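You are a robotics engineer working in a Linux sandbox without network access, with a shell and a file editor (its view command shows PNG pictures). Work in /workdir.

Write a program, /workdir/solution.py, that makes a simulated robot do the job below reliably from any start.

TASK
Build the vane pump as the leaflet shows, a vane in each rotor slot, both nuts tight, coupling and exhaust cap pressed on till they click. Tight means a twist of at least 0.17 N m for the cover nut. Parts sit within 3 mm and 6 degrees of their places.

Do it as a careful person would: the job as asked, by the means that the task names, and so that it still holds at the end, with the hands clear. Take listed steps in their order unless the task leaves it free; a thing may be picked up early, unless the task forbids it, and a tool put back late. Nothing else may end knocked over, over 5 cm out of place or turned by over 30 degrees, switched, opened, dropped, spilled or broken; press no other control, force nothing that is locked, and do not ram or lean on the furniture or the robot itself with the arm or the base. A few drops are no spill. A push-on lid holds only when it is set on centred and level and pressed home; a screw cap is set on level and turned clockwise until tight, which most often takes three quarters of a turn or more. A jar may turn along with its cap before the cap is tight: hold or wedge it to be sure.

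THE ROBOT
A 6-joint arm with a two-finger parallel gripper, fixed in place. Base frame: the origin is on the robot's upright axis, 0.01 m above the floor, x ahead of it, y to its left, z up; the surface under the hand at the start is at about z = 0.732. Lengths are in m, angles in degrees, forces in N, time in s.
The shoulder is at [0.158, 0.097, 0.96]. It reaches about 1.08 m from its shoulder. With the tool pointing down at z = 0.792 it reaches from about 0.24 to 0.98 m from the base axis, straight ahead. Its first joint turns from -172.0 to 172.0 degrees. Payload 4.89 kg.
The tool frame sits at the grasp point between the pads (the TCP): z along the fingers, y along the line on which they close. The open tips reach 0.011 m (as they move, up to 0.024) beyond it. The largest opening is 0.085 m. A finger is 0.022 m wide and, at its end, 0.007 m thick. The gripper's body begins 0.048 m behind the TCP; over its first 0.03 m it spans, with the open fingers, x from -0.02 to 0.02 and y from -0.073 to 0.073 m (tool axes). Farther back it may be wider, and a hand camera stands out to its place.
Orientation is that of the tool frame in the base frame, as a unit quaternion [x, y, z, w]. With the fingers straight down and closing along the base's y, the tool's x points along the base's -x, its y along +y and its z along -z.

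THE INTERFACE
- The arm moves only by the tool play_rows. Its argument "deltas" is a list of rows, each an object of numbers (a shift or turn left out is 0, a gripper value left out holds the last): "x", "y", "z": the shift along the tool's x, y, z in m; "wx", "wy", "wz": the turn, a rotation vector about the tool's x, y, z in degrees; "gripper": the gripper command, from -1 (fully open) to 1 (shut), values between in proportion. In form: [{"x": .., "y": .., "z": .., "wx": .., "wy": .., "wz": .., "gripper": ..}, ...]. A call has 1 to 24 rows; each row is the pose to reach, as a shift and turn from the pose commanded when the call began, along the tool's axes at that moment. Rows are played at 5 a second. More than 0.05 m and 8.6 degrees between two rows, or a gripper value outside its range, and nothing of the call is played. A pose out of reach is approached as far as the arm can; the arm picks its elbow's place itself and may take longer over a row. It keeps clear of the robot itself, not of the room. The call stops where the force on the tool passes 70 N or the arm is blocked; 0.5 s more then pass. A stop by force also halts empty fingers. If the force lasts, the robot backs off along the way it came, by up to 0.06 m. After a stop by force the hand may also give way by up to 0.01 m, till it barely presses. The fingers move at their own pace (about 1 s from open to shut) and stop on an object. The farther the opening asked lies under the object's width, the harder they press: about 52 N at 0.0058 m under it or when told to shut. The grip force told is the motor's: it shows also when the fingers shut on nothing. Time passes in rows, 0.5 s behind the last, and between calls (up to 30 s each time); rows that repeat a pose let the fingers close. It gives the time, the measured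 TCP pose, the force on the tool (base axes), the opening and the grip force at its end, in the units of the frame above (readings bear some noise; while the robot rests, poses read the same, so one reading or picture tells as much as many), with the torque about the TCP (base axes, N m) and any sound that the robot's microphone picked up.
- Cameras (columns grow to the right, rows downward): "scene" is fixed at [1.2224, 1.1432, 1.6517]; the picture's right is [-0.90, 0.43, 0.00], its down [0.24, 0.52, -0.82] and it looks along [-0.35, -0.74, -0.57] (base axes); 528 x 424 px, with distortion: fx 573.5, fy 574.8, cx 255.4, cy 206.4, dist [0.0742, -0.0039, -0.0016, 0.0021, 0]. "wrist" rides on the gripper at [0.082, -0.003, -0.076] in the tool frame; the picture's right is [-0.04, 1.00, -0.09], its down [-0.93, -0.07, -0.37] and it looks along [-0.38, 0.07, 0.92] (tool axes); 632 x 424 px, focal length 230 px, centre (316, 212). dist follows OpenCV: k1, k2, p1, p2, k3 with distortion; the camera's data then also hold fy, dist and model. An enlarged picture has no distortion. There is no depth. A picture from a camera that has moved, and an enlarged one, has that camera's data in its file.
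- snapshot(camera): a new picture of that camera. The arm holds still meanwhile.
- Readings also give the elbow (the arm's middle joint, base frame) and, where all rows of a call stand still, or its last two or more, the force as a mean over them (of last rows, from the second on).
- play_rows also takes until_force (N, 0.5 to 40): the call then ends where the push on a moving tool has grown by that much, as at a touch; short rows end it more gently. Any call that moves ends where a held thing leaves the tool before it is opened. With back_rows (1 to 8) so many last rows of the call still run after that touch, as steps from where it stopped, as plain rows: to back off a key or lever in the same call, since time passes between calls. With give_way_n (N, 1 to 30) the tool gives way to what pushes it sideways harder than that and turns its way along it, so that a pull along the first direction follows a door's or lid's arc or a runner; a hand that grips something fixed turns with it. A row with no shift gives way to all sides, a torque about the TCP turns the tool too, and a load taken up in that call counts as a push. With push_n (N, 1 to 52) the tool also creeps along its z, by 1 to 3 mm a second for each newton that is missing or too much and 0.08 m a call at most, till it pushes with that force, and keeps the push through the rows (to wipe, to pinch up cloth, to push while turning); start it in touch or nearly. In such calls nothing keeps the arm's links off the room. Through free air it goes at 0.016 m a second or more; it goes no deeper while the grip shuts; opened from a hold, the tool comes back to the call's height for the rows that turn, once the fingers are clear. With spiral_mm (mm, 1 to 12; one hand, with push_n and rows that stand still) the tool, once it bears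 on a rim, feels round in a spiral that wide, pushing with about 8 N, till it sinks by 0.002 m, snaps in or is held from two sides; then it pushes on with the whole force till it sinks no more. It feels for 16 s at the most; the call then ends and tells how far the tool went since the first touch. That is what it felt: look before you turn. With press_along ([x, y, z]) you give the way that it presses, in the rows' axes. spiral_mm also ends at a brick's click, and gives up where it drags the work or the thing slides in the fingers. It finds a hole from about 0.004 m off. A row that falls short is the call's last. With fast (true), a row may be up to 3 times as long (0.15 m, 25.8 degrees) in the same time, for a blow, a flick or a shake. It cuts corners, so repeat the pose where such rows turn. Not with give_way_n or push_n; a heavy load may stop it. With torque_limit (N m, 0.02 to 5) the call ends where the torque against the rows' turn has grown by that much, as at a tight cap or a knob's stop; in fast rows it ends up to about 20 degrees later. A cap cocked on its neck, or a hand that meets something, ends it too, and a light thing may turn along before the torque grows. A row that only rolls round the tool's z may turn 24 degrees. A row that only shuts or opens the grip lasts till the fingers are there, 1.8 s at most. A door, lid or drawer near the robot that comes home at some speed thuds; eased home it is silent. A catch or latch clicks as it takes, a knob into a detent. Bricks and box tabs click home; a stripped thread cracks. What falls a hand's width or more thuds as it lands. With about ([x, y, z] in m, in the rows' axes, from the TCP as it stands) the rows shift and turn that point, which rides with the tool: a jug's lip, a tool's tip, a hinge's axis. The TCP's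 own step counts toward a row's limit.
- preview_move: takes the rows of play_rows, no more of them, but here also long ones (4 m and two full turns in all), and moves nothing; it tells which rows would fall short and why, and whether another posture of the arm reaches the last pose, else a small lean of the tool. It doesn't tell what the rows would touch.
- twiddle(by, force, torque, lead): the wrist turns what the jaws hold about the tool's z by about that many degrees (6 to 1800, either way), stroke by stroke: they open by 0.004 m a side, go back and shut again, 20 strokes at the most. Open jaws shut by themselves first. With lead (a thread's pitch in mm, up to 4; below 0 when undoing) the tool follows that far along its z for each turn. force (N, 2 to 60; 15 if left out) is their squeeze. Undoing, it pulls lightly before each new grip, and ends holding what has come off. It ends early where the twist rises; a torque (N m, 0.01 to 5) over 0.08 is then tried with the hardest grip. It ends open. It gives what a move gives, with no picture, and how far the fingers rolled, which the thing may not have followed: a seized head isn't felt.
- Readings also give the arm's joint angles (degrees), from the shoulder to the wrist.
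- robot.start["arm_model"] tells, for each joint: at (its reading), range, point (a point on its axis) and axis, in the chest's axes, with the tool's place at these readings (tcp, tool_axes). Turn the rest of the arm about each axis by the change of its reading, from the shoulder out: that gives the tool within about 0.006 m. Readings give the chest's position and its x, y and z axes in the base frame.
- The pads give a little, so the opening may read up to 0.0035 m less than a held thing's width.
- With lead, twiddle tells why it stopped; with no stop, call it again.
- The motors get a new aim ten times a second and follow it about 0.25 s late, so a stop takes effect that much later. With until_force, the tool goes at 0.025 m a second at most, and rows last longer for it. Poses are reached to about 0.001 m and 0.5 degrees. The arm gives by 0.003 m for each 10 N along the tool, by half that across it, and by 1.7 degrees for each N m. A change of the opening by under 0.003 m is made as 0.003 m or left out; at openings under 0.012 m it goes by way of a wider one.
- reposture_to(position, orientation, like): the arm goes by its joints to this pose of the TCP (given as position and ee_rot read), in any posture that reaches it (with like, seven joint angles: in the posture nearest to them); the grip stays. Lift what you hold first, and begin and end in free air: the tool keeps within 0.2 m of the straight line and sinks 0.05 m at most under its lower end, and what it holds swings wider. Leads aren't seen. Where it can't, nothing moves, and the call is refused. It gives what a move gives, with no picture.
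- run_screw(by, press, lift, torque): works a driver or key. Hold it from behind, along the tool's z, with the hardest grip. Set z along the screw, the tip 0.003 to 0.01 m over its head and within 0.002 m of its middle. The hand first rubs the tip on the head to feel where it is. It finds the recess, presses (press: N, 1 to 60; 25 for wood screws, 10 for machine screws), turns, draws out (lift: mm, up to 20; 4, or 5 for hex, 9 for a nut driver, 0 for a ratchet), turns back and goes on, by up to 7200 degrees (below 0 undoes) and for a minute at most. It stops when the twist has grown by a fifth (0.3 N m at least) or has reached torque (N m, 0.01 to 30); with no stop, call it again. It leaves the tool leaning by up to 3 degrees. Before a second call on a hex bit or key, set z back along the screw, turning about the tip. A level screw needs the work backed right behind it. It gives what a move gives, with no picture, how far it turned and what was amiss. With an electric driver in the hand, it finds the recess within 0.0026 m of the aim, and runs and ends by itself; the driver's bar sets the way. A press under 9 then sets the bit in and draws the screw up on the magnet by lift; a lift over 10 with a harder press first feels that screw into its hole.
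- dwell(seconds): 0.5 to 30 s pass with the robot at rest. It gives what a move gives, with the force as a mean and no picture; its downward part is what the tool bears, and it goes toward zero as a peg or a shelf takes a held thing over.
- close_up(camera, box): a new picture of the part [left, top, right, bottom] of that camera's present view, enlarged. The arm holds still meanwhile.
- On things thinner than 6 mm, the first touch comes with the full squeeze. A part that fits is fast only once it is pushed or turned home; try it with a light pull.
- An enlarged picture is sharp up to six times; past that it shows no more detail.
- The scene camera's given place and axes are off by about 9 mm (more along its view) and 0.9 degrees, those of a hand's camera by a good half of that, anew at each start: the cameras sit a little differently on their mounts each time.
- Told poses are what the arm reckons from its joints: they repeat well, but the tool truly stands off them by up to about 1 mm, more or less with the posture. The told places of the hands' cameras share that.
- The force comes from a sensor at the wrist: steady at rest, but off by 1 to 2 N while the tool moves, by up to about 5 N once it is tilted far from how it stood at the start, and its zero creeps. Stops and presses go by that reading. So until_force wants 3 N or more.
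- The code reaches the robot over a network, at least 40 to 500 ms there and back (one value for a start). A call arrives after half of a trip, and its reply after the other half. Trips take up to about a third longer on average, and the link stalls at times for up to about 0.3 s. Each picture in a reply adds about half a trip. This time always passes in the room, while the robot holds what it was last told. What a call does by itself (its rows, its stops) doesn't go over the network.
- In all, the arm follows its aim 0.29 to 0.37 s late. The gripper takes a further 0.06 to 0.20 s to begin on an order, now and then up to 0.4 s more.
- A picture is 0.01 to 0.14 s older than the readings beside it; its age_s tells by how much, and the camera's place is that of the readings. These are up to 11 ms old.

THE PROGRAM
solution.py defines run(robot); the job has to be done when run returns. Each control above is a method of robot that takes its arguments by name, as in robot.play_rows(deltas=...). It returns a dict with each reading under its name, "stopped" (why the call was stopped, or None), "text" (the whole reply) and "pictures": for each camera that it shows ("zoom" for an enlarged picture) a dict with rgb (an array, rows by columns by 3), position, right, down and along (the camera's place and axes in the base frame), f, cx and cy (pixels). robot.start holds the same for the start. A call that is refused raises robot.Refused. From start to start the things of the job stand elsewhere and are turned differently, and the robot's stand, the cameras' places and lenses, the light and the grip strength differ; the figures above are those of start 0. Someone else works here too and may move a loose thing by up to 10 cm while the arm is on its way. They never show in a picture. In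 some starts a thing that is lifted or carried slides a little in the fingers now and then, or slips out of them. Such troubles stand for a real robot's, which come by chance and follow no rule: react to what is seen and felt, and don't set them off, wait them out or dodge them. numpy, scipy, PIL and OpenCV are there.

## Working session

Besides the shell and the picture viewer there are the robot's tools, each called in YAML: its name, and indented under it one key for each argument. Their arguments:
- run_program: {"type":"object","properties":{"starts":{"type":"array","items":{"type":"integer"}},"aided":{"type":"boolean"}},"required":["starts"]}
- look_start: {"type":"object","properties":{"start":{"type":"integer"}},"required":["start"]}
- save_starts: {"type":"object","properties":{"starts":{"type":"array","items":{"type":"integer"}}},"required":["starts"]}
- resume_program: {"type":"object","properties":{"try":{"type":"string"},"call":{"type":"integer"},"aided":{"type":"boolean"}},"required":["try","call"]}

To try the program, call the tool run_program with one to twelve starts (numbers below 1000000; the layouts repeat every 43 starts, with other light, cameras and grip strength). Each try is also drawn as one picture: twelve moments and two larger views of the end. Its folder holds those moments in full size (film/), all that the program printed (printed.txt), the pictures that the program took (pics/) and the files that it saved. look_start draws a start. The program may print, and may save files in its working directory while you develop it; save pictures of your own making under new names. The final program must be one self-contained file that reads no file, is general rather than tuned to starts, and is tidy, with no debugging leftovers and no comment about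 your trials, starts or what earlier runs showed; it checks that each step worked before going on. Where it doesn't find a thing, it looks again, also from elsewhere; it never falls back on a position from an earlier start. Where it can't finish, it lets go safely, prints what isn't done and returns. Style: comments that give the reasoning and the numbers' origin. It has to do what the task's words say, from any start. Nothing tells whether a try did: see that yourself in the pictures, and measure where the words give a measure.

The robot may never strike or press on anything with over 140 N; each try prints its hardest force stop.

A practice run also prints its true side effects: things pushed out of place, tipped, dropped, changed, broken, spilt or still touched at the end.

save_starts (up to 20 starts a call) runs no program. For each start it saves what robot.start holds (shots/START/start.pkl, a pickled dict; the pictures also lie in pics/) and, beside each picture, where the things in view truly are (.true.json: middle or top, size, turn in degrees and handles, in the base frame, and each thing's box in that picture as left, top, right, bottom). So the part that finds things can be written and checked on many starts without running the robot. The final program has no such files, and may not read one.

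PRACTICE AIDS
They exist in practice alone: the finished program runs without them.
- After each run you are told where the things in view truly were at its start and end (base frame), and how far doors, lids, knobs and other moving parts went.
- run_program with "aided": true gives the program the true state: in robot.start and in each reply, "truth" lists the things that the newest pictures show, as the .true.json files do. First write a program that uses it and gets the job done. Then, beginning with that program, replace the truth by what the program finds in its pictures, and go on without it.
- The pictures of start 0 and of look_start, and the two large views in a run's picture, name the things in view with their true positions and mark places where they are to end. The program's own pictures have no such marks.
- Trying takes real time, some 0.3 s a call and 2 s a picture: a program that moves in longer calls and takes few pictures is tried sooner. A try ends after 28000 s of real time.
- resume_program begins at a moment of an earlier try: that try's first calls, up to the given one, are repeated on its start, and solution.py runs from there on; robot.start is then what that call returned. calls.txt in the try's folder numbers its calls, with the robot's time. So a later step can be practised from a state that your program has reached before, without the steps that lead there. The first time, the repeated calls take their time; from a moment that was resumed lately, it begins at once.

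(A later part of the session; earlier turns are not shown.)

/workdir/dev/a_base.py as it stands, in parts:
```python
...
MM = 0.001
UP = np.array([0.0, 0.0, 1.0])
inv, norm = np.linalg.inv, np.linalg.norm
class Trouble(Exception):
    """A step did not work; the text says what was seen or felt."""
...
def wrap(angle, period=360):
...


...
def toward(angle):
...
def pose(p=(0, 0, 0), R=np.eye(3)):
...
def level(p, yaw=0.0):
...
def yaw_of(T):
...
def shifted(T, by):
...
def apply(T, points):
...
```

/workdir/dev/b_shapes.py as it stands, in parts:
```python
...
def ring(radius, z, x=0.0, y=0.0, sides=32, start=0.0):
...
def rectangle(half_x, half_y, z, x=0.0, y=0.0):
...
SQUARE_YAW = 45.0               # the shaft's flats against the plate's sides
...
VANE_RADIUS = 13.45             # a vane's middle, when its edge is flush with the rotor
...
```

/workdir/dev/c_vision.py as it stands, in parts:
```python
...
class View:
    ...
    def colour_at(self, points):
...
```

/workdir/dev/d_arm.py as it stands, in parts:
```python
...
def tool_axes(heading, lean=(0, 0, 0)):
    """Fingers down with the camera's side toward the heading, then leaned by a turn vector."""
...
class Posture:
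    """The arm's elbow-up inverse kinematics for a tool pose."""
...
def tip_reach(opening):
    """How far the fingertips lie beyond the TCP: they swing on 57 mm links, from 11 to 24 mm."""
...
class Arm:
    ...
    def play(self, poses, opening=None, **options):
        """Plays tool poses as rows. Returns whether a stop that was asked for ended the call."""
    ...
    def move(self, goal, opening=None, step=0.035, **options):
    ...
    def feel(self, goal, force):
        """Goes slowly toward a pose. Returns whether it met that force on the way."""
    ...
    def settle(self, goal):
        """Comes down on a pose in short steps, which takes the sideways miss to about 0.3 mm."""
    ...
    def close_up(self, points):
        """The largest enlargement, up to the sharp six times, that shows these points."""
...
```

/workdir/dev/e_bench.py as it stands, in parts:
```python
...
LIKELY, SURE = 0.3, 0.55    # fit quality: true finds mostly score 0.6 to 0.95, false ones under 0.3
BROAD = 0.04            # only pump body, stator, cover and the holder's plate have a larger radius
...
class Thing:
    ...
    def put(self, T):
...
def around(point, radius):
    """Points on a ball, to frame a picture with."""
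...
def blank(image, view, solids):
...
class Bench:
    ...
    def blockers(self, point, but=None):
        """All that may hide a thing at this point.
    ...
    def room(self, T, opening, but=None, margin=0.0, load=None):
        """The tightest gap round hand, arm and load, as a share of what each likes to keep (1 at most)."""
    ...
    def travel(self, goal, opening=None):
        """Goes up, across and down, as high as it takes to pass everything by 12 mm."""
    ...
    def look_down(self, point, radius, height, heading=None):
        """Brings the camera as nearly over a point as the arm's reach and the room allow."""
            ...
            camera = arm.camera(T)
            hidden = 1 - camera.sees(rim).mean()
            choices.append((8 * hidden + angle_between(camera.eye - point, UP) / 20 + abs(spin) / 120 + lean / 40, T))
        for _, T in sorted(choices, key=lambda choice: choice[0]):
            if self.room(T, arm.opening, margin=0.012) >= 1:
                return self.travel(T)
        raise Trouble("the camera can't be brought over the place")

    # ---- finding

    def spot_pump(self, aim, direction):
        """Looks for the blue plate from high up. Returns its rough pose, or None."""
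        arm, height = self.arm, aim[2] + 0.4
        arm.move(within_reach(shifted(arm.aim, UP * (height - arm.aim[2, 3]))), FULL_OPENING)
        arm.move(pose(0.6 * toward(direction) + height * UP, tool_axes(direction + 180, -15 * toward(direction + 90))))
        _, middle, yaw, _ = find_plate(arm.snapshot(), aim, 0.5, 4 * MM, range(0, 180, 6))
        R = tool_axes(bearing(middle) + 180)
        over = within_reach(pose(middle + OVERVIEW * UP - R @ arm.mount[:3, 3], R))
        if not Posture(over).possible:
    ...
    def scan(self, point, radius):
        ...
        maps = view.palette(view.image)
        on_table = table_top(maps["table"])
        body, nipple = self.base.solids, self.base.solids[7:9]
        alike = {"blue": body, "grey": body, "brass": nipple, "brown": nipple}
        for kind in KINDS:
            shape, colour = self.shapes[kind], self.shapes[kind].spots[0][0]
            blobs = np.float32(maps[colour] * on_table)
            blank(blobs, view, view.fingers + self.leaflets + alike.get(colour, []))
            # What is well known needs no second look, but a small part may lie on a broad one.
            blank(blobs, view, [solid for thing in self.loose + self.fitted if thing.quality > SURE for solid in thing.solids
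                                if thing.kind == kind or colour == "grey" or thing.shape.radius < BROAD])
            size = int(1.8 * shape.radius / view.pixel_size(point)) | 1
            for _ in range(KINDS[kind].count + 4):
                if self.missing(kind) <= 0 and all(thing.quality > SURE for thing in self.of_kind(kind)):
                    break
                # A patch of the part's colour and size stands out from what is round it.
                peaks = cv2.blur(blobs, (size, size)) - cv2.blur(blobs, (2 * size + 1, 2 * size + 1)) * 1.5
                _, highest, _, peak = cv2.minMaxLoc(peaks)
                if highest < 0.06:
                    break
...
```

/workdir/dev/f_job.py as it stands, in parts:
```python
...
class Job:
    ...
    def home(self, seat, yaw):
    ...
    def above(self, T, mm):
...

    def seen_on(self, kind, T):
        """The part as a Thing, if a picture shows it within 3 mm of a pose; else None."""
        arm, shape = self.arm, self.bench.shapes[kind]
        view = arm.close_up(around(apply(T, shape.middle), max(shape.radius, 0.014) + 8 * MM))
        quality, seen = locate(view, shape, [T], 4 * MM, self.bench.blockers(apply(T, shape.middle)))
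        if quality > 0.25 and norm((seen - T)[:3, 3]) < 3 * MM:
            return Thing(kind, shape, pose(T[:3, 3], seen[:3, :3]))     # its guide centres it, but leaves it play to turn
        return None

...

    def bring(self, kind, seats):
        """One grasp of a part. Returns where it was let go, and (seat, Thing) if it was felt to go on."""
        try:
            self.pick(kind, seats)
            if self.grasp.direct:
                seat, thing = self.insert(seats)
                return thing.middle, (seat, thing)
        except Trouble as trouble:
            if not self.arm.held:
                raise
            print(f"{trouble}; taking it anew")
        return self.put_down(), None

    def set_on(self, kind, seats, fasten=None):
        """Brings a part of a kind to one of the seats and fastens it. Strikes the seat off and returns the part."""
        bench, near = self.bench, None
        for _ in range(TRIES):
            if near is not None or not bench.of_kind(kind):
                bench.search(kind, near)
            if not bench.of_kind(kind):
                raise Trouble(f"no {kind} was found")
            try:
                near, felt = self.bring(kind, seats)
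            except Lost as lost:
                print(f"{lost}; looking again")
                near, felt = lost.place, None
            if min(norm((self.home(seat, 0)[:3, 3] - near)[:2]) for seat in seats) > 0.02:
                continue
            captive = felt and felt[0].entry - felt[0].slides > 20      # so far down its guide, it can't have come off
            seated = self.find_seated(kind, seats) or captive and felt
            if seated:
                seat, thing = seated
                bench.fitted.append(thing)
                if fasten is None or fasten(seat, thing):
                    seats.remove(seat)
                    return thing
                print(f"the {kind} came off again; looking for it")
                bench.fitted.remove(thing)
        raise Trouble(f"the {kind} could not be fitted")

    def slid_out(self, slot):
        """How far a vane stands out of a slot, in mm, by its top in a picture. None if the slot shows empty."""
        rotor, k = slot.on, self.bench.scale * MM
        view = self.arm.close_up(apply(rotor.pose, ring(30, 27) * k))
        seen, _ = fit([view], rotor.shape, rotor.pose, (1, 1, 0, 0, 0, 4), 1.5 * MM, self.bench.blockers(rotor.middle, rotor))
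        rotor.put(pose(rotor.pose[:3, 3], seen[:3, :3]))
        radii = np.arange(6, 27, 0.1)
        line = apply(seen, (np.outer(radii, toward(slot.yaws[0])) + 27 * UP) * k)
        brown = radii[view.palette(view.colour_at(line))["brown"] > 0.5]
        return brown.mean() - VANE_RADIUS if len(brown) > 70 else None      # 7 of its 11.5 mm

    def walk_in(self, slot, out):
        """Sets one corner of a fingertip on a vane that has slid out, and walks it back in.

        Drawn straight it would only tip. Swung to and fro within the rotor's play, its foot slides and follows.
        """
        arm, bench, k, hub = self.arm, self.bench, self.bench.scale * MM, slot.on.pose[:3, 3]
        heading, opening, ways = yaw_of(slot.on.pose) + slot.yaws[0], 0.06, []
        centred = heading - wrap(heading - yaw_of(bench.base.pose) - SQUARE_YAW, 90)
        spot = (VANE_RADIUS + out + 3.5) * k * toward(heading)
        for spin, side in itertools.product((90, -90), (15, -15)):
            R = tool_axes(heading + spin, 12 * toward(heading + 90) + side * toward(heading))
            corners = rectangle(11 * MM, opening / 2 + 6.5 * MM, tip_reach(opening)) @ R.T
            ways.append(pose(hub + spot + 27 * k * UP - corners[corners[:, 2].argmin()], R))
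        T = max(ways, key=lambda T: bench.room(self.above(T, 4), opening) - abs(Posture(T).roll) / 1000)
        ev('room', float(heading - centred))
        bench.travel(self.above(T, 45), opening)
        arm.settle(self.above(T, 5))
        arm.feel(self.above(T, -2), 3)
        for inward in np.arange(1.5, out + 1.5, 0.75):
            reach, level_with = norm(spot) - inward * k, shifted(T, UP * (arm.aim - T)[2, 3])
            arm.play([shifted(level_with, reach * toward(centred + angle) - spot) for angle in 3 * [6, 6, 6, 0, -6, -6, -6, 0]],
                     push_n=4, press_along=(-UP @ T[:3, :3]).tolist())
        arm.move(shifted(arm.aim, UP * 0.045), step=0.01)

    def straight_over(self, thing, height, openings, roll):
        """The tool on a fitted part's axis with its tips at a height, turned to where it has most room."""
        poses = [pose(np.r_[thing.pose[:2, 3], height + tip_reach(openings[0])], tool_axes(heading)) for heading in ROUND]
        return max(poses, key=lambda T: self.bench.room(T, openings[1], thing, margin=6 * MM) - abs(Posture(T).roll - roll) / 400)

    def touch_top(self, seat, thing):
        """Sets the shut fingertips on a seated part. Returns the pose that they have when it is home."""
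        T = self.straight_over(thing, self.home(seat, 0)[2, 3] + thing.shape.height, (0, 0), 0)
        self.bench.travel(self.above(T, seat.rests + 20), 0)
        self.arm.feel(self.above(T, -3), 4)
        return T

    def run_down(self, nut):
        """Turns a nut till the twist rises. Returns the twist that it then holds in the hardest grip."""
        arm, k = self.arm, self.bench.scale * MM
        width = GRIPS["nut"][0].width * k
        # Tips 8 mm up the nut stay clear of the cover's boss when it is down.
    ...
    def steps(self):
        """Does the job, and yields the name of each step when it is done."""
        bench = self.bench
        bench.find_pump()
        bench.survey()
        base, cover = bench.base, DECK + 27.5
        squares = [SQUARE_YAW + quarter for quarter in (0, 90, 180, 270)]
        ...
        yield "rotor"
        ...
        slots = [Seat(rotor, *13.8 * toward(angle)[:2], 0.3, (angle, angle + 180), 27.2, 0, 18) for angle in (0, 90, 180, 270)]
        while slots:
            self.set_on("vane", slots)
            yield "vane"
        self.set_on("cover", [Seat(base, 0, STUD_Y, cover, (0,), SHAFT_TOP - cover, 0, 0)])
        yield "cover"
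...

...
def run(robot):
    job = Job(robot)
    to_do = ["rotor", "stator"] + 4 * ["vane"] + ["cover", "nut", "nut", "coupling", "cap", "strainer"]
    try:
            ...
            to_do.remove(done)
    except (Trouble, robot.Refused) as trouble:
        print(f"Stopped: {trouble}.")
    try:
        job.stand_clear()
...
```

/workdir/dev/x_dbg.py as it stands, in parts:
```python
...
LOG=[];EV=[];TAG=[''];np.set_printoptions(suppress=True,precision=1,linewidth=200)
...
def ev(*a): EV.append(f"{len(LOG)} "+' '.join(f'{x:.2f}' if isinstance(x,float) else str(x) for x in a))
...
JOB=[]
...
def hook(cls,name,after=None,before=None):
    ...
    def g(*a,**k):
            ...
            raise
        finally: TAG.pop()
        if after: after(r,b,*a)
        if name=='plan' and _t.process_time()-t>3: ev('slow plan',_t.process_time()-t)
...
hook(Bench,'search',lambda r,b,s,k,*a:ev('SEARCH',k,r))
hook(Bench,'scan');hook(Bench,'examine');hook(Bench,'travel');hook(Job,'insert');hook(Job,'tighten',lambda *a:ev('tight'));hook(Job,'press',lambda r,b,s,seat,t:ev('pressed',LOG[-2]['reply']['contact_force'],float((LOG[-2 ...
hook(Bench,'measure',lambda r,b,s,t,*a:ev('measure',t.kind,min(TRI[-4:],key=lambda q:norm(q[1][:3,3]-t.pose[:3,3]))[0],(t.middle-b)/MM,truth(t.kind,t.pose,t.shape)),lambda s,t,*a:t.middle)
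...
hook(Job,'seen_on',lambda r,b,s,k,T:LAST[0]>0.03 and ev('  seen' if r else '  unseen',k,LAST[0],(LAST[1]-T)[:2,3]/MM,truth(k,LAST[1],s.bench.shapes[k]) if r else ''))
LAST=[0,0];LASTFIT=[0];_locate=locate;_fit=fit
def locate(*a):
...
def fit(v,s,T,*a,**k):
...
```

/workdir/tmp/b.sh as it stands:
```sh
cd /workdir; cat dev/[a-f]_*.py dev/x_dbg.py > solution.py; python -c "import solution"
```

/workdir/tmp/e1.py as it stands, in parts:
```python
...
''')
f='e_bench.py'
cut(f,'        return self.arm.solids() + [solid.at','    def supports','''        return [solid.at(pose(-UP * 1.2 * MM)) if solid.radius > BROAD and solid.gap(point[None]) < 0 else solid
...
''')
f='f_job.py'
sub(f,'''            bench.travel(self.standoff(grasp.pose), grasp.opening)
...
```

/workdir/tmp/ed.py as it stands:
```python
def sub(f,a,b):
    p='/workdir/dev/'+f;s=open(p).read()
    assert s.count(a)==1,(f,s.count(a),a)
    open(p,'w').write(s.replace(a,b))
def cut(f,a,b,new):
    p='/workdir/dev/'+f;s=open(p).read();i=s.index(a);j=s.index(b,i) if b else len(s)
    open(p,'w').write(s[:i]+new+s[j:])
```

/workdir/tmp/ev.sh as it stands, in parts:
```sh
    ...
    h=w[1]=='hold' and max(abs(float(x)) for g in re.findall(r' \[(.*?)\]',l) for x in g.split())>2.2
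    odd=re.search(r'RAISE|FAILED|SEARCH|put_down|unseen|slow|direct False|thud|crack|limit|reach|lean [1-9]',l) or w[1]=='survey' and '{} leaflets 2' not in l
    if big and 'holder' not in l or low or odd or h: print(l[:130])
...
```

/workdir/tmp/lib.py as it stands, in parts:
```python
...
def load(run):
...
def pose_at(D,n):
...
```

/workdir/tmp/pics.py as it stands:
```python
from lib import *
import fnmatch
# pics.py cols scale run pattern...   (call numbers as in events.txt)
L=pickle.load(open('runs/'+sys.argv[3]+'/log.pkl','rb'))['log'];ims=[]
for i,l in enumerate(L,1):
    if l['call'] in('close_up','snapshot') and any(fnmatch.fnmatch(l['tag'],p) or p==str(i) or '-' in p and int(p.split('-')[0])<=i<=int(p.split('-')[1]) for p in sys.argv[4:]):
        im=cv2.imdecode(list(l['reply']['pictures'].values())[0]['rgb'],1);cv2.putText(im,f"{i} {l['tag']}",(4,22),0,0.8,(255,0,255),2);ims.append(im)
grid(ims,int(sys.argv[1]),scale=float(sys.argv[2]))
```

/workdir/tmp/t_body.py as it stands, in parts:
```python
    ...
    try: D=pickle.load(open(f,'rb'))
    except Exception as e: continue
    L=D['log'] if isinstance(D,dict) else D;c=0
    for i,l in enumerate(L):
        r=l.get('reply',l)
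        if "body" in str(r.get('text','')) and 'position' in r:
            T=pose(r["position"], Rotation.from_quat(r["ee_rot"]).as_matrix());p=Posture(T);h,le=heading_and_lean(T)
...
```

View /workdir/tmp/m.png

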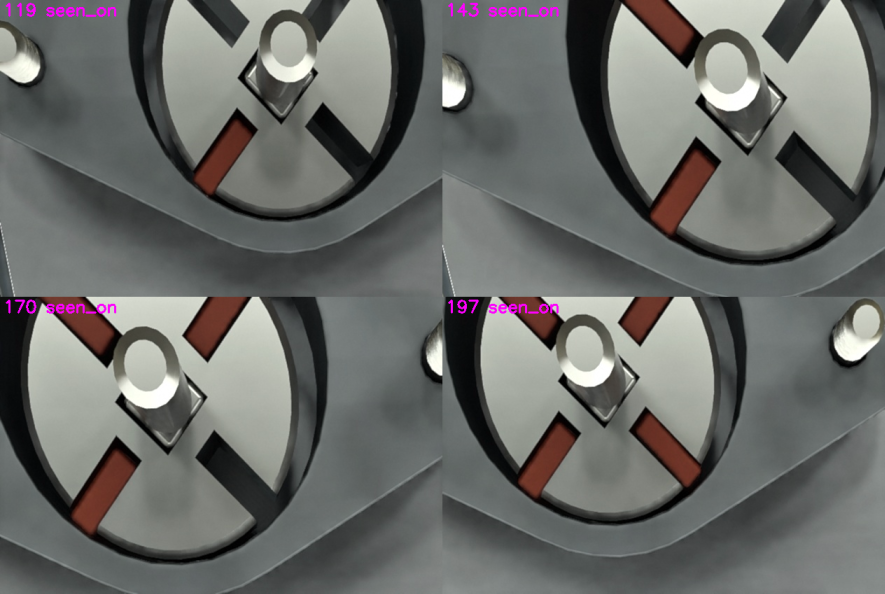

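```bash
cd /workdir && cat > tmp/e40.py <<'EOF'
from ed import *
cut('f_job.py','    def seen_on(self, kind, T):','    def bring(self','''    def slid_out(self, slot):
        """Looks how far a vane stands out of its slot, in mm. None if the slot shows no vane, from two sides."""
        bench, rotor, k = self.bench, slot.on, self.bench.scale * MM
        radii = np.arange(6, 27, 0.1)
        lines = [(np.outer(radii, toward(slot.yaws[0])) + aside * toward(slot.yaws[0] + 90) + 27 * UP) * k
                 for aside in (0, 4.5, -4.5)]
        for spin in (0, 90):
            bench.look_into(apply(rotor.pose, lines[0].mean(0)), spin)
            view = self.arm.close_up(apply(rotor.pose, ring(30, 27) * k))
            seen, _ = fit([view], rotor.shape, rotor.pose, (1, 1, 0, 0, 0, 4), 1.5 * MM,
                          bench.blockers(rotor.middle, rotor))
            rotor.put(pose(rotor.pose[:3, 3], seen[:3, :3]))
            top, left, right = (view.palette(view.colour_at(apply(seen, line)))["brown"] > 0.5 for line in lines)
            # Its top is 11.5 mm long. One that lies across the slot shows on the rotor's face as well.
            if 85 < top.sum() < 150 and (left | right)[radii < 18].sum() < 20:
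                return radii[top].mean() - VANE_RADIUS
        return None

    def seen_on(self, kind, T):
        """The part as a Thing, if a picture shows it within 3 mm of a pose; else None."""
        arm, shape = self.arm, self.bench.shapes[kind]
        view = arm.close_up(around(apply(T, shape.middle), max(shape.radius, 0.014) + 8 * MM))
        quality, seen = locate(view, shape, [T], 4 * MM, self.bench.blockers(apply(T, shape.middle)))
        if quality > 0.25 and norm((seen - T)[:3, 3]) < 3 * MM:
            return Thing(kind, shape, pose(T[:3, 3], seen[:3, :3]))     # its guide leaves it play to turn only
        return None

    def find_seated(self, kind, seats):
        """Looks at the pump from two sides for a part on one of the seats. Returns (seat, Thing) or None."""
        if kind == "vane":
            for slot in seats:
                out = self.slid_out(slot)
                if out is not None:
                    T = self.home(slot, slot.yaws[0])
                    return slot, Thing(kind, self.bench.shapes[kind], shifted(T, T[:3, 0] * out * MM))
            return None
        for spin in (0, 90):
            self.bench.look_into(self.above(self.home(seats[0], 0), 27)[:3, 3], spin)
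            for seat in seats:
                thing = self.seen_on(kind, self.above(self.home(seat, seat.yaws[0]), seat.rests))
                if thing:
                    return seat, thing
        return None

''')
sub('f_job.py','''            if min(norm((self.home(seat, 0)[:3, 3] - near)[:2]) for seat in seats) > 0.02:
                continue
''','''            seats.sort(key=lambda seat: norm((self.home(seat, 0)[:3, 3] - near)[:2]))
            if norm((self.home(seats[0], 0)[:3, 3] - near)[:2]) > 0.02:
                continue
''')
cut('f_job.py','''    def slid_out(self, slot):
        """How far''','    def straight_over','''    def walk_in(self, slot, out):
        """Sets one corner of a fingertip on a vane that has slid out by some mm, and walks it back in.

        Drawn straight it would only tip. Swung to and fro within the rotor's play, its foot slides and follows.
        """
        arm, bench, k, hub = self.arm, self.bench, self.bench.scale * MM, slot.on.pose[:3, 3]
        heading, opening, ways = yaw_of(slot.on.pose) + slot.yaws[0], 0.06, []
        centred = heading - wrap(heading - yaw_of(bench.base.pose) - SQUARE_YAW, 90)
        spot = (VANE_RADIUS + out + 3) * k * toward(heading)    # weight on its outer half keeps it upright
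        for spin, side in itertools.product((90, -90), (15, -15)):
            R = tool_axes(heading + spin, 12 * toward(heading + 90) + side * toward(heading))
            corners = rectangle(11 * MM, opening / 2 + 6.5 * MM, tip_reach(opening)) @ R.T
            ways.append(pose(hub + spot + 27 * k * UP - corners[corners[:, 2].argmin()], R))
        T = max(ways, key=lambda T: bench.room(self.above(T, 4), opening) - abs(Posture(T).roll) / 1000)
        bench.travel(self.above(T, 45), opening)
        arm.settle(self.above(T, 5))
        arm.feel(self.above(T, -2), 3)
        touch = arm.pose[2, 3]
        for inward in np.arange(1.5, out + 1.5, 0.75):
            reach, level_with = norm(spot) - inward * k, shifted(T, UP * (arm.aim - T)[2, 3])
            swings = [shifted(level_with, reach * toward(centred + angle) - spot) for angle in (6, 6, 6, 0, -6, -6, -6, 0)]
            arm.play(3 * swings, push_n=4, press_along=(-UP @ T[:3, :3]).tolist())
            if arm.pose[2, 3] < touch - 2 * MM:     # it is sliding off the vane's edge
                break
        arm.move(shifted(arm.aim, UP * 0.045), step=0.01)

    def tuck_in(self, slots):
        """On the bore's wide side a vane may slide out by up to 6 mm as it lands. Brings all such back."""
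        for tries_left in range(12, -1, -1):
            outs = [self.slid_out(slot) for slot in slots]
            if None in outs:
                raise Trouble("a slot shows no vane any more")
            # Of the 3 mm allowed, the pictures' own error may take 1.
            if max(outs) < (1.8 if tries_left else 2.8):
                print("The vanes stand out by " + ", ".join(f"{out:.1f}" for out in outs) + " mm.")
                return
            if tries_left:
                self.walk_in(slots[np.argmax(outs)], max(outs))
        raise Trouble(f"a vane still stands {max(outs):.1f} mm out of its slot")

''')
sub('f_job.py','''        while slots:
            self.set_on("vane", slots)
            yield "vane"
''','''        empty = list(slots)
        while empty:
            self.set_on("vane", empty)
        self.tuck_in(slots)
        yield "vanes"
''')
sub('f_job.py','''["rotor", "stator"] + 4 * ["vane"] + ["cover", "nut",''','''["rotor", "stator", "vanes", "cover", "nut",''')
sub('e_bench.py','''    # ---- finding

    def spot_pump''','''    def look_into(self, point, spin):
        """Brings the camera right over a point in the pump, where shaft and studs hide least."""
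        self.look_down(point - 0.02 * toward(self.front + spin), 0.04, 0.175, self.front + spin)

    # ---- finding

    def spot_pump''')
sub('e_bench.py','''            # What is well known needs no second look, but a small part may lie on a broad one.
            blank(blobs, view, [solid for thing in self.loose + self.fitted if thing.quality > SURE for solid in thing.solids
                                if thing.kind == kind or colour == "grey" or thing.shape.radius < BROAD])
''','''            for thing in self.loose + self.fitted:
                # What is well known needs no second look, but a small part may lie on a large one.
                large = thing.shape.radius > BROAD or thing.kind == "rotor"
                if thing.quality > SURE and (thing.kind == kind or colour == "grey" or not large):
                    blank(blobs, view, thing.solids)
''')
EOF
cd tmp && python e40.py && cd .. && python - <<'EOF'
import re
p='/workdir/dev/x_dbg.py';s=open(p).read()
s=s.replace("LAST=[0,0];","""def vt(slot):
    F=slot.on.pose@level((0,0,0),slot.yaws[0]);ts=[t for t in LOG[-1]['reply'].get('truth') or [] if t['name']=='pump vane']
    if not ts: return ''
    t=min(ts,key=lambda t:norm(t['centre']-apply(F,[0.017,0,0.013])))
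    return f"true {apply(inv(F),t['centre'])[0]/JOB[0].bench.scale/MM-13.45:.1f}"
hook(Job,'slid_out',lambda r,b,s,slot:ev('  out' if r is not None else '  unseen vane',slot.yaws[0],r and float(r),vt(slot)))
hook(Job,'walk_in',lambda r,b,s,slot,out:ev('WALK',slot.yaws[0],float(out)))
LAST=[0,0];""")
open(p,'w').write(s)
EOF
sed -i 's/RAISE|FAILED/WALK|RAISE|FAILED/' tmp/ev.sh; sh tmp/b.sh
```

```text
(no output)
```

```bash
cd /workdir && cat > tmp/e41.py <<'EOF'
from ed import *
sub('f_job.py','''    except (Trouble, robot.Refused) as trouble:
        print(f"Stopped: {trouble}.")
''','''    except Exception as trouble:    # whatever it is, the hand still has to let go safely
        print(f"Stopped: {trouble}.")
''')
sub('x_dbg.py','''            raise
        finally: TAG.pop()''','''            raise
        except Exception as e:
            if not hasattr(e,'told'): e.told=1;ev('RAISE CRASH',traceback.format_exc())
            raise
        finally: TAG.pop()''')
sub('x_dbg.py',"hook(Bench,'scan');","hook(Job,'set_on');hook(Job,'tuck_in');hook(Bench,'scan');")
EOF
cd tmp && python e41.py && cd .. && sh tmp/b.sh
```

```text
(no output)
```

run_program:
  starts: [9,10,15,16,21,22,26,31]
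  aided: true

```text
start 9: the program ran to its end; ended at 1867 s after 841 calls; force stops 0; side effects: none; picture: runs/037_start9/film.png
truly, at the start (base frame, m): slotted rotor middle [0.849, 0.287, 0.749], turned 111.0 degrees; iron stator middle [0.693, 0.258, 0.749], turned 66.0 degrees; pump cover middle [0.926, 0.507, 0.743], turned -128.0 degrees; pump vane middle [0.754, 0.063, 0.757], turned -130.0 degrees; pump vane middle [0.728, 0.05, 0.757], turned 51.0 degrees; pump vane middle [0.709, 0.035, 0.757], turned 45.0 degrees; pump vane middle [0.667, -0.012, 0.757], turned 43.0 degrees; inlet strainer middle [0.563, 0.192, 0.746], turned 18.0 degrees; cover nut middle [0.604, 0.126, 0.745], turned 99.0 degrees; cover nut middle [0.564, -0.031, 0.745], turned -38.0 degrees; drive coupling middle [0.568, 0.098, 0.747], turned -17.0 degrees; exhaust cap middle [0.809, 0.011, 0.745], turned 113.0 degrees
truly, at the end (base frame, m): iron stator middle [0.785, 0.195, 0.791], turned 50.0 degrees; pump cover middle [0.785, 0.195, 0.813], turned -130.0 degrees; inlet strainer middle [0.563, 0.192, 0.746], turned 18.0 degrees; cover nut middle [0.811, 0.226, 0.823], turned -142.0 degrees; cover nut middle [0.758, 0.164, 0.823], turned 104.0 degrees; drive coupling middle [0.787, 0.193, 0.834], turned -12.0 degrees; exhaust cap middle [0.585, 0.075, 0.745], turned -142.0 degrees; vane holder middle [0.717, 0.036, 0.743], turned -129.0 degrees
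the vane slipped out of the fingers; looking again
The vanes stand out by 0.4, 0.3, 0.7, 0.5 mm.
A nut is tight, at 0.32 N m.
A nut is tight, at 0.30 N m.
The coupling clicked home.
the cap slipped out of the fingers; looking again
the cap did not go on; taking it anew
the cap did not go on; taking it anew
the cap did not go on; taking it anew
the cap did not go on; taking it anew
the cap did not go on; taking it anew
the cap did not go on; taking it anew
the cap did not go on; taking it anew
Stopped: the cap could not be fitted.
Not fitted: cap, strainer.
real 1959 cpu 51

start 10: the program ran to its end; ended at 982 s after 405 calls; force stops 0; side effects: none; picture: runs/037_start10/film.png
truly, at the start (base frame, m): slotted rotor middle [0.656, -0.042, 0.747], turned -116.0 degrees; iron stator middle [0.953, 0.279, 0.748], turned -134.0 degrees; pump cover middle [0.777, 0.325, 0.742], turned -45.0 degrees; pump vane middle [0.727, -0.101, 0.755], turned -131.0 degrees; pump vane middle [0.719, -0.116, 0.755], turned 63.0 degrees; pump vane middle [0.686, -0.155, 0.755], turned 57.0 degrees; pump vane middle [0.677, -0.176, 0.755], turned -118.0 degrees; inlet strainer middle [0.848, -0.031, 0.745], turned -167.0 degrees; cover nut middle [0.554, -0.157, 0.744], turned 124.0 degrees; cover nut middle [0.704, 0.273, 0.744], turned -66.0 degrees; drive coupling middle [0.96, 0.435, 0.746], turned 31.0 degrees; exhaust cap middle [0.629, 0.123, 0.744], turned -63.0 degrees
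truly, at the end (base frame, m): iron stator middle [0.788, 0.12, 0.787], turned -132.0 degrees; pump cover middle [0.788, 0.12, 0.808], turned -132.0 degrees; inlet strainer middle [0.853, 0.103, 0.794], turned -119.0 degrees; cover nut middle [0.814, 0.148, 0.818], turned 91.0 degrees; cover nut middle [0.763, 0.091, 0.818], turned -137.0 degrees; drive coupling middle [0.791, 0.118, 0.828], turned 6.0 degrees; exhaust cap middle [0.811, 0.056, 0.795], turned -76.0 degrees
The vanes stand out by 0.1, 0.4, 0.2, -0.0 mm.
A nut is tight, at 0.34 N m.
A nut is tight, at 0.34 N m.
The coupling clicked home.
The cap clicked home.
The pump is built.
real 974 cpu 29

start 15: the program ran to its end; ended at 910 s after 443 calls; force stops 0; side effects: none; picture: runs/037_start15/film.png
truly, at the start (base frame, m): slotted rotor middle [0.912, 0.055, 0.749], turned -1.0 degrees; iron stator middle [0.798, 0.308, 0.749], turned -164.0 degrees; pump cover middle [1.024, 0.336, 0.743], turned 97.0 degrees; pump vane middle [0.714, -0.063, 0.756], turned 49.0 degrees; pump vane middle [0.715, -0.089, 0.756], turned 32.0 degrees; pump vane middle [0.687, -0.103, 0.756], turned 42.0 degrees; pump vane middle [0.64, -0.137, 0.756], turned 52.0 degrees; inlet strainer middle [0.756, 0.217, 0.746], turned -124.0 degrees; cover nut middle [0.756, 0.012, 0.745], turned 173.0 degrees; cover nut middle [0.686, 0.175, 0.745], turned 26.0 degrees; drive coupling middle [0.524, -0.018, 0.747], turned 150.0 degrees; exhaust cap middle [0.75, 0.051, 0.745], turned 131.0 degrees
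truly, at the end (base frame, m): iron stator middle [0.817, 0.158, 0.789], turned -133.0 degrees; pump cover middle [0.817, 0.157, 0.811], turned -133.0 degrees; inlet strainer middle [0.884, 0.139, 0.796], turned -76.0 degrees; cover nut middle [0.79, 0.129, 0.821], turned -149.0 degrees; cover nut middle [0.844, 0.186, 0.821], turned 32.0 degrees; drive coupling middle [0.819, 0.155, 0.832], turned 165.0 degrees; exhaust cap middle [0.839, 0.092, 0.797], turned 117.0 degrees
The vanes stand out by 1.2, 0.3, 1.7, 0.7 mm.
A nut is tight, at 0.36 N m.
A nut is tight, at 0.41 N m.
The coupling clicked home.
The cap clicked home.
The pump is built.
real 907 cpu 32

start 16: the program ran to its end; ended at 1081 s after 407 calls; force stops 0; side effects: none; picture: runs/037_start16/film.png
truly, at the start (base frame, m): slotted rotor middle [0.694, 0.086, 0.748], turned -13.0 degrees; iron stator middle [0.885, 0.335, 0.748], turned -132.0 degrees; pump cover middle [0.829, 0.489, 0.742], turned 54.0 degrees; pump vane middle [0.694, -0.01, 0.755], turned 16.0 degrees; pump vane middle [0.627, -0.031, 0.755], turned 27.0 degrees; pump vane middle [0.607, -0.051, 0.755], turned 22.0 degrees; pump vane middle [0.574, -0.064, 0.755], turned 37.0 degrees; inlet strainer middle [0.811, 0.384, 0.745], turned 69.0 degrees; cover nut middle [0.502, 0.23, 0.744], turned 140.0 degrees; cover nut middle [0.594, 0.295, 0.744], turned -61.0 degrees; drive coupling middle [0.68, 0.385, 0.746], turned 47.0 degrees; exhaust cap middle [0.561, 0.059, 0.744], turned -166.0 degrees; leaflet middle [0.775, -0.134, 0.865], turned 48.0 degrees; vane holder middle [0.635, -0.042, 0.742], turned -154.0 degrees
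truly, at the end (base frame, m): iron stator middle [0.728, 0.233, 0.79], turned -132.0 degrees; pump cover middle [0.728, 0.232, 0.812], turned -133.0 degrees; inlet strainer middle [0.798, 0.214, 0.797], turned 116.0 degrees; cover nut middle [0.755, 0.263, 0.823], turned -175.0 degrees; cover nut middle [0.7, 0.202, 0.823], turned -17.0 degrees; drive coupling middle [0.73, 0.23, 0.834], turned 34.0 degrees; exhaust cap middle [0.752, 0.165, 0.798], turned -148.0 degrees
The vanes stand out by 0.6, 0.1, 0.2, 0.6 mm.
A nut is tight, at 0.31 N m.
A nut is tight, at 0.46 N m.
The coupling clicked home.
The cap clicked home.
The pump is built.
real 1060 cpu 30

start 21: the program ran to its end; ended at 1068 s after 424 calls; force stops 0; side effects: none; picture: runs/037_start21/film.png
truly, at the start (base frame, m): slotted rotor middle [0.642, -0.198, 0.759], turned -118.0 degrees; iron stator middle [0.742, 0.164, 0.76], turned -40.0 degrees; pump cover middle [0.956, 0.22, 0.754], turned 123.0 degrees; pump vane middle [0.843, -0.117, 0.767], turned 43.0 degrees; pump vane middle [0.812, -0.137, 0.767], turned 45.0 degrees; pump vane middle [0.801, -0.17, 0.767], turned 48.0 degrees; pump vane middle [0.783, -0.179, 0.767], turned 50.0 degrees; inlet strainer middle [0.672, -0.053, 0.757], turned 85.0 degrees; cover nut middle [0.728, 0.028, 0.756], turned -67.0 degrees; cover nut middle [0.648, -0.122, 0.756], turned 53.0 degrees; drive coupling middle [0.563, -0.214, 0.758], turned -108.0 degrees; exhaust cap middle [0.675, 0.096, 0.756], turned -128.0 degrees
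truly, at the end (base frame, m): iron stator middle [0.853, 0.075, 0.8], turned 46.0 degrees; pump cover middle [0.853, 0.075, 0.822], turned -134.0 degrees; inlet strainer middle [0.92, 0.056, 0.807], turned 57.0 degrees; cover nut middle [0.825, 0.047, 0.832], turned 166.0 degrees; cover nut middle [0.881, 0.103, 0.832], turned -53.0 degrees; drive coupling middle [0.855, 0.072, 0.843], turned -69.0 degrees; exhaust cap middle [0.874, 0.008, 0.808], turned -143.0 degrees
The vanes stand out by 0.0, 0.3, 1.0, -0.0 mm.
A nut is tight, at 0.34 N m.
A nut is tight, at 0.33 N m.
the coupling is not where it was seen; looking again
The coupling clicked home.
The cap clicked home.
The pump is built.
real 1038 cpu 32

start 22: the program ran to its end; ended at 1056 s after 419 calls; force stops 0; side effects: none; picture: runs/037_start22/film.png
truly, at the start (base frame, m): slotted rotor middle [0.811, -0.128, 0.75], turned 32.0 degrees; iron stator middle [0.768, 0.123, 0.75], turned 70.0 degrees; pump cover middle [1.029, 0.259, 0.745], turned 127.0 degrees; pump vane middle [0.645, -0.114, 0.757], turned 44.0 degrees; pump vane middle [0.628, -0.122, 0.757], turned 56.0 degrees; pump vane middle [0.602, -0.143, 0.757], turned -140.0 degrees; pump vane middle [0.572, -0.204, 0.757], turned 38.0 degrees; inlet strainer middle [0.666, -0.26, 0.748], turned -89.0 degrees; cover nut middle [0.944, 0.135, 0.746], turned 21.0 degrees; cover nut middle [0.715, -0.073, 0.746], turned 160.0 degrees; drive coupling middle [0.565, -0.302, 0.748], turned 58.0 degrees; exhaust cap middle [0.548, -0.007, 0.747], turned -105.0 degrees; leaflet middle [0.784, -0.354, 0.871], turned 42.0 degrees; vane holder middle [0.608, -0.15, 0.745], turned -136.0 degrees
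truly, at the end (base frame, m): iron stator middle [0.774, 0.015, 0.79], turned 42.0 degrees; pump cover middle [0.774, 0.015, 0.811], turned -138.0 degrees; inlet strainer middle [0.839, -0.008, 0.796], turned -32.0 degrees; cover nut middle [0.746, -0.011, 0.821], turned 14.0 degrees; cover nut middle [0.803, 0.041, 0.821], turned 141.0 degrees; drive coupling middle [0.777, 0.012, 0.831], turned 84.0 degrees; exhaust cap middle [0.791, -0.051, 0.797], turned -109.0 degrees; vane holder middle [0.608, -0.15, 0.745], turned -136.0 degrees
The vanes stand out by 1.2, 0.2, 0.7, 0.3 mm.
the cover slipped out of the fingers; looking again
A nut is tight, at 0.31 N m.
A nut is tight, at 0.31 N m.
The coupling clicked home.
The cap clicked home.
The pump is built.
real 1028 cpu 33

start 26: the program ran to its end; ended at 1226 s after 475 calls; force stops 0; side effects: none; picture: runs/037_start26/film.png
truly, at the start (base frame, m): slotted rotor middle [0.464, 0.08, 0.747], turned 37.0 degrees; iron stator middle [0.713, 0.284, 0.747], turned 87.0 degrees; pump cover middle [0.877, 0.318, 0.741], turned -86.0 degrees; pump vane middle [0.6, -0.038, 0.754], turned 56.0 degrees; pump vane middle [0.572, -0.047, 0.754], turned 44.0 degrees; pump vane middle [0.55, -0.059, 0.754], turned -137.0 degrees; pump vane middle [0.519, -0.105, 0.754], turned 40.0 degrees; inlet strainer middle [0.58, 0.178, 0.744], turned 105.0 degrees; cover nut middle [0.438, -0.057, 0.743], turned 25.0 degrees; cover nut middle [0.564, 0.238, 0.743], turned -123.0 degrees; drive coupling middle [0.645, -0.085, 0.745], turned -107.0 degrees; exhaust cap middle [0.82, 0.197, 0.743], turned -1.0 degrees
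truly, at the end (base frame, m): iron stator middle [0.702, 0.121, 0.787], turned 43.0 degrees; pump cover middle [0.702, 0.12, 0.809], turned -137.0 degrees; inlet strainer middle [0.768, 0.098, 0.794], turned 88.0 degrees; cover nut middle [0.673, 0.094, 0.819], turned 5.0 degrees; cover nut middle [0.731, 0.147, 0.819], turned 167.0 degrees; drive coupling middle [0.705, 0.118, 0.83], turned -81.0 degrees; exhaust cap middle [0.72, 0.053, 0.795], turned 62.0 degrees; vane holder middle [0.559, -0.059, 0.741], turned -136.0 degrees
The vanes stand out by -0.0, 1.1, 0.6, 0.3 mm.
A nut is tight, at 0.44 N m.
A nut is tight, at 0.37 N m.
The coupling clicked home.
the cap did not go on; taking it anew
The cap clicked home.
The pump is built.
real 1185 cpu 35

start 31: the program ran to its end; ended at 985 s after 422 calls; force stops 0; side effects: none; picture: runs/037_start31/film.png
truly, at the start (base frame, m): slotted rotor middle [0.655, 0.041, 0.747], turned -76.0 degrees; iron stator middle [0.886, 0.323, 0.747], turned -45.0 degrees; pump cover middle [0.737, 0.255, 0.741], turned -68.0 degrees; pump vane middle [0.761, -0.016, 0.755], turned 46.0 degrees; pump vane middle [0.75, -0.049, 0.755], turned 56.0 degrees; pump vane middle [0.719, -0.091, 0.755], turned 53.0 degrees; pump vane middle [0.714, -0.11, 0.755], turned 69.0 degrees; inlet strainer middle [0.668, 0.163, 0.744], turned 134.0 degrees; cover nut middle [0.906, 0.167, 0.743], turned -154.0 degrees; cover nut middle [0.457, -0.009, 0.743], turned -60.0 degrees; drive coupling middle [0.59, -0.252, 0.745], turned 121.0 degrees; exhaust cap middle [0.516, 0.01, 0.743], turned -8.0 degrees
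truly, at the end (base frame, m): iron stator middle [0.785, 0.103, 0.788], turned 48.0 degrees; pump cover middle [0.785, 0.103, 0.81], turned -132.0 degrees; inlet strainer middle [0.854, 0.086, 0.795], turned 166.0 degrees; cover nut middle [0.812, 0.133, 0.821], turned -171.0 degrees; cover nut middle [0.758, 0.074, 0.821], turned -65.0 degrees; drive coupling middle [0.787, 0.101, 0.832], turned 154.0 degrees; exhaust cap middle [0.809, 0.037, 0.796], turned -7.0 degrees; vane holder middle [0.729, -0.077, 0.741], turned -127.0 degrees
The vanes stand out by 1.4, 0.2, 0.1, 0.5 mm.
A nut is tight, at 0.36 N m.
A nut is tight, at 0.31 N m.
The coupling clicked home.
The cap clicked home.
The pump is built.
real 945 cpu 36
```

```bash
cd /workdir; grep -n -A70 "measure cap" runs/037_start9/events.txt | head -48 | cut -c1-150; echo; grep -A22 "measure cap" runs/037_start26/events.txt | head -30 | cut -c1-150
```

```text
103:396 measure cap 0.64 [-0.3 -0.2  0. ] err[-0.2  0.1  0.2] yaw0 tilt0/0
104-401 picked cap cost 0.88 lean 0 direct True w 21.60 H [-0.5  0.1 18. ]
105-402    ! travel ['stopped in row 4: the held thing left the tool; the commanded pose is now the measured one']
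106-402 RAISE travel the cap slipped out of the fingers
107-409   admit cap 0.63 [166.  71.  11.] err[ 0.3  0.8 -0.4] yaw-0 tilt90/90
108-409 SEARCH cap True
109:413 measure cap 0.61 [-0.  -0.2 -0.2] err[ 0.3  0.6 -0.6] yaw-0 tilt89/90
110-422 picked cap cost 9.81 lean 0 direct False w 21.20 H [ 1.2 -0.  21.8]
111-424   hold [ 0.1  0.1 -0. ] [-0.   0.  -0.2] err[ 0.7  0.1 -0.3] yaw0 tilt89/90
112-428 put_down [340.  40.   3.]
113-431   admit cap 0.62 [340.  40.  11.] err[ 0.6  0.1 -0.4] yaw-0 tilt90/90
114-431 SEARCH cap True
115:435 measure cap 0.62 [-0.4  0.5  0.2] err[ 0.1  0.6 -0.1] yaw-0 tilt92/90
116-440 picked cap cost 6.44 lean 28 direct False w 21.20 H [-9.3  0.  23.9]
117-442   hold [0.3 0.3 0.1] [ 0.  -0.   0.7] err[ 0.9 -0.6  0.4] yaw-0 tilt0/178
118-446 put_down [340.  20.   3.]
119-449   admit cap 0.48 [339.  19.  10.] err[-0.   0.2  0.2] yaw-0 tilt0/180
120-449 SEARCH cap True
121:453 measure cap 0.83 [ 0.2 -0.5  0. ] err[ 0.1 -0.3  0.2] yaw-0 tilt0/180
122-459 picked cap cost 0.88 lean 0 direct True w 21.60 H [ 0.5 -0.  17.9]
123-461   hold [ 0.   0.2 -0.7] [-0.1  3.  -0.8] err[ 0.2 -0.   0.9] yaw0 tilt3/180
124-469    ! lower ['the tool went since the first touch: [-0.0024, 0.001, -0.0001]']
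125-470   LOWER FAILED [-2.1  1.4 12.9] -2.00 3.20 sight 0.86 [0. 0.]
126-473   hold [-0.3 -0.  -0.2] [-0.   0.  -0.1] err[0.8 0.3 0.6] yaw0 tilt0/178
127-478    ! lower ['the tool went since the first touch: [0.0, 0.0024, 0.0]']
128-479   LOWER FAILED [-0.1  2.3 13.1] -2.00 3.20 sight 0.87 [ 0.1 -0. ]
129-482   hold [0.5 0.2 0.2] [-0.  0. -0.] err[-0.   0.1  0.8] yaw-0 tilt0/178
130-490    ! lower ['the tool went since the first touch: [-0.0019, 0.0004, -0.0001]']
131-491   LOWER FAILED [-1.   1.8 12.9] -2.00 3.20 sight 0.91 [-0.  -0.1]
132-492 RAISE insert the cap did not go on
133-496   hold [-0.8 -0.1 -2.1] [ 0.2  6.3 -1. ] err[1.  0.4 0.2] yaw-0 tilt6/178
134-500 put_down [ 220. -100.    3.]
135-503   admit cap 0.61 [ 220. -100.   10.] err[-0.1  0.3  0.2] yaw-0 tilt0/180
136-503 SEARCH cap True
137:507 measure cap 0.75 [ 0.4 -0.1  0. ] err[0.4 0.2 0.2] yaw0 tilt0/180
138-512 picked cap cost 0.88 lean 0 direct True w 21.60 H [ 0.1 -0.  17.9]
139-516   hold [-0.1  0.  -0.1] [-0.   0.  -0.1] err[ 0.2 -0.4  0.1] yaw-0 tilt0/180
140-524    ! lower ['the tool went since the first touch: [0.0011, 0.002, 0.0]']
141-525   LOWER FAILED [ 1.   1.8 12.3] -2.00 3.20 sight 0.83 [0.  0.1]
142-528   hold [ 0.1  0.3 -0.1] [0.  0.  0.1] err[ 0.9 -0.2  0.9] yaw0 tilt0/180
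143-533    ! lower ['the tool went since the first touch: [-0.002, 0.0007, 0.0]']
144-534   LOWER FAILED [-1.6  1.7 12.4] -2.00 3.20 sight 0.86 [-0.1 -0. ]
145-537   hold [-0.1 -0.2 -0.1] [-0.   0.  -0.1] err[0.4 0.5 0.5] yaw-0 tilt0/180
146-544    ! lower ['the tool went since the first touch: [-0.0016, 0.0011, 0.0]']
147-545   LOWER FAILED [-1.9  1.3 12.6] -2.00 3.20 sight 0.90 [0.  0.1]
148-546 RAISE insert the cap did not go on
149-550   hold [-0.  -0.  -0.1] [-0.   0.  -0.1] err[ 1.1 -0.4  0.2] yaw-0 tilt0/180
150-554 put_down [ 220. -100.    3.]

347 measure cap 0.79 [ 0.2 -0.4  0. ] err[ 0.  -0.6  0.4] yaw0 tilt0/0
355 picked cap cost 0.88 lean 0 direct True w 20.80 H [ 0.2  0.  18.1]
359   hold [0. 0. 0.] [ 0. -0.  0.] err[ -0.8  -0.4 -44.4] yaw0 tilt0/2
364    ! lower ['the tool went since the first touch: [-0.0022, -0.002, -0.0004]']
365   LOWER FAILED [-2.5 -1.6  4.9] -2.00 3.20 sight 0.86 [0.  0.1]
368   hold [-0.1  0.  -0. ] [-0. -0. -0.] err[ -1.4  -1.  -44.3] yaw-0 tilt0/1
373    ! lower ['the tool went since the first touch: [0.0002, 0.0039, 0.0001]']
374   LOWER FAILED [1.5 4.  5.7] -2.00 3.20 sight 0.88 [ 0.1 -0.2]
377   hold [0.1 0.  0. ] [0. 0. 0.] err[ -0.8  -0.4 -44.5] yaw-0 tilt0/2
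383    ! lower ['the tool went since the first touch: [0.0002, 0.0038, 0.0001]']
384   LOWER FAILED [-0.1  4.   5.8] -2.00 3.20 sight 0.86 [0.1 0. ]
385 RAISE insert the cap did not go on
389   hold [ 0. -0.  0.] [ 0. -0. -0.] err[ -0.8  -0.5 -45.6] yaw-0 tilt0/2
393 put_down [ 180. -100.    3.]
396   admit cap 0.67 [ 208. -113.   10.] err[ 0.6 -0.9 -0.3] yaw-0 tilt90/90
396 SEARCH cap True
400 measure cap 0.75 [ 0.1 -0.4  0.1] err[ 0.7 -1.2 -0.1] yaw-0 tilt91/90
405 picked cap cost 6.47 lean 28 direct False w 20.30 H [-8.3 -0.  23.9]
408   hold [ 0.8 -0.1 -0.3] [ 0.1  0.7 -2.3] err[0.  0.3 0.2] yaw0 tilt2/2
412 put_down [ 180. -100.    3.]
416   admit cap 0.69 [ 181. -100.   10.] err[ 0.2 -0.2  0.4] yaw-0 tilt0/0
416 SEARCH cap True
420 measure cap 0.78 [ 0.2 -0.3 -0. ] err[ 0.4 -0.5  0.4] yaw0 tilt0/0
425 picked cap cost 0.88 lean 0 direct True w 20.80 H [ 0.4  0.  18.3]
429   hold [ 0.1 -0.1  0.1] [ 0.  0. -0.] err[-0.  -0.1 -0.2] yaw-0 tilt0/0
434   lower [-0.  -0.2  1.4] -2.00 3.20 sight 0.87 [ 0.1 -0. ]
438   seen cap 0.98 [ 0. -0.] err[ 0.1 -0.6 -0. ] yaw0 tilt0/0
440   top 1.43
444    ! press ['heard: snap']
447 pressed [-6.1, 0.4, 24.1] 0.13 err[ 0.1 -0.6  0.3] yaw0 tilt0/0
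```

```bash
cd /workdir && cat > tmp/t_tr.py <<'EOF'
from lib import *
# t_tr.py run a b name : trace of a true thing in the tool frame
D=load(sys.argv[1]);L=D['log']
for i in range(int(sys.argv[2]),int(sys.argv[3])+1):
    l=L[i-1];r=l['reply'];T,w=pose_at(D,i)
    ts=[t for t in r.get('truth') or [] if sys.argv[4] in t['name']];t=ts and min(ts,key=lambda t:norm(t['centre']-T[:3,3]))
    print(i,l['call'][:5],l['tag'],r.get('time'),(apply(inv(D['B']),T[:3,3])/MM).round(1),w,r.get('grip_force'),r.get('contact_force'),t and ((apply(inv(T),t['centre'])/MM).round(),t['tilt']),(r.get('stopped') or '')[:50])
EOF
python tmp/t_tr.py 037_start26 348 366 cap; python tmp/pics.py 3 0.55 037_start26 346 347 359 361 389 429
```

```text
348 play_ pick 957.2 [-138.3    1.1   53.4] 0.0281 0.1 [-0.4, -0.1, 0.4] (array([ 0.,  1., 44.]), 0) 
349 play_ pick 958.7 [-138.5    0.9   50.3] 0.0281 0.0 [0.5, -0.4, 0.7] (array([ 0.,  1., 41.]), 0) 
350 play_ pick 960.3 [-137.9   -0.1   49.6] 0.0281 0.0 [0.3, -0.1, 0.0] (array([-0.,  0., 40.]), 0) 
351 play_ pick 961.9 [-138.4    0.8   47.6] 0.0281 0.1 [0.5, 0.3, 0.3] (array([ 0.,  1., 38.]), 0) 
352 play_ pick 963.5 [-138.5    0.8   46.8] 0.0281 0.0 [0.3, -0.2, 0.5] (array([ 0.,  0., 37.]), 0) 
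353 play_ pick 965.9 [-138.3    0.6   28.2] 0.0281 0.0 [0.0, -0.4, 0.2] (array([ 0.,  1., 18.]), 0) 
354 play_ pick 967.7 [-138.3    0.6   28.3] 0.0208 58.8 [0.0, -0.3, 0.2] (array([ 0.,  1., 19.]), 0) 
355 play_ pick 969.9 [-138.2    0.2   73.4] 0.0208 58.3 [0.4, -0.8, -0.7] (array([ 1.,  0., 18.]), 0) 
356 play_ travel 971.7 [-138.2    0.3  119.6] 0.0208 58.9 [0.3, -0.1, -0.1] (array([-0.,  0., 18.]), 0) 
357 play_ travel 974.3 [ 32.9  38.5 120.2] 0.0203 50.4 [0.4, 0.0, -0.8] (array([ -1.,   1., -27.]), 2) 
358 play_ travel 975.9 [ 32.6  38.6 114.5] 0.0203 49.9 [0.2, -0.3, 0.5] (array([ -1.,   1., -26.]), 2) 
359 close measure_hold None [ 32.6  38.6 114.5] 0.0203 None None (array([ -1.,   1., -26.]), 2) 
360 play_ insert 978.0 [ 32.6  38.9 104. ] 0.0203 49.9 [0.5, -0.1, 0.2] (array([ -0.,   1., -27.]), 2) 
361 close insert None [ 32.6  38.9 104. ] 0.0203 None None (array([ -0.,   1., -27.]), 2) 
362 play_ insert 980.1 [ 32.6  38.7 100. ] 0.0203 50.4 [-0.2, -0.1, 0.8] (array([ -0.,   1., -27.]), 2) 
363 play_ lower 982.1 [32.4 38.9 85.6] 0.0203 49.9 [1.0, 0.1, 0.3] (array([ -1.,   1., -26.]), 2) stopped in row 6: the force on the tool changed by
364 play_ lower 999.7 [35.4 38.9 85.1] 0.0203 49.6 [4.0, -2.5, 9.0] (array([ -1.,   1., -27.]), 2) 
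365 play_ lower 1001.1 [35.8 38.1 85.1] 0.0203 50.3 [1.7, -0.9, 1.7] (array([ -0.,   0., -27.]), 2) stopped in row 3: the force on the tool changed by
366 play_ insert 1003.1 [ 31.8  37.1 113.6] 0.0203 49.5 [-0.6, -0.3, -0.8] (array([ -1.,   1., -26.]), 1) 
```

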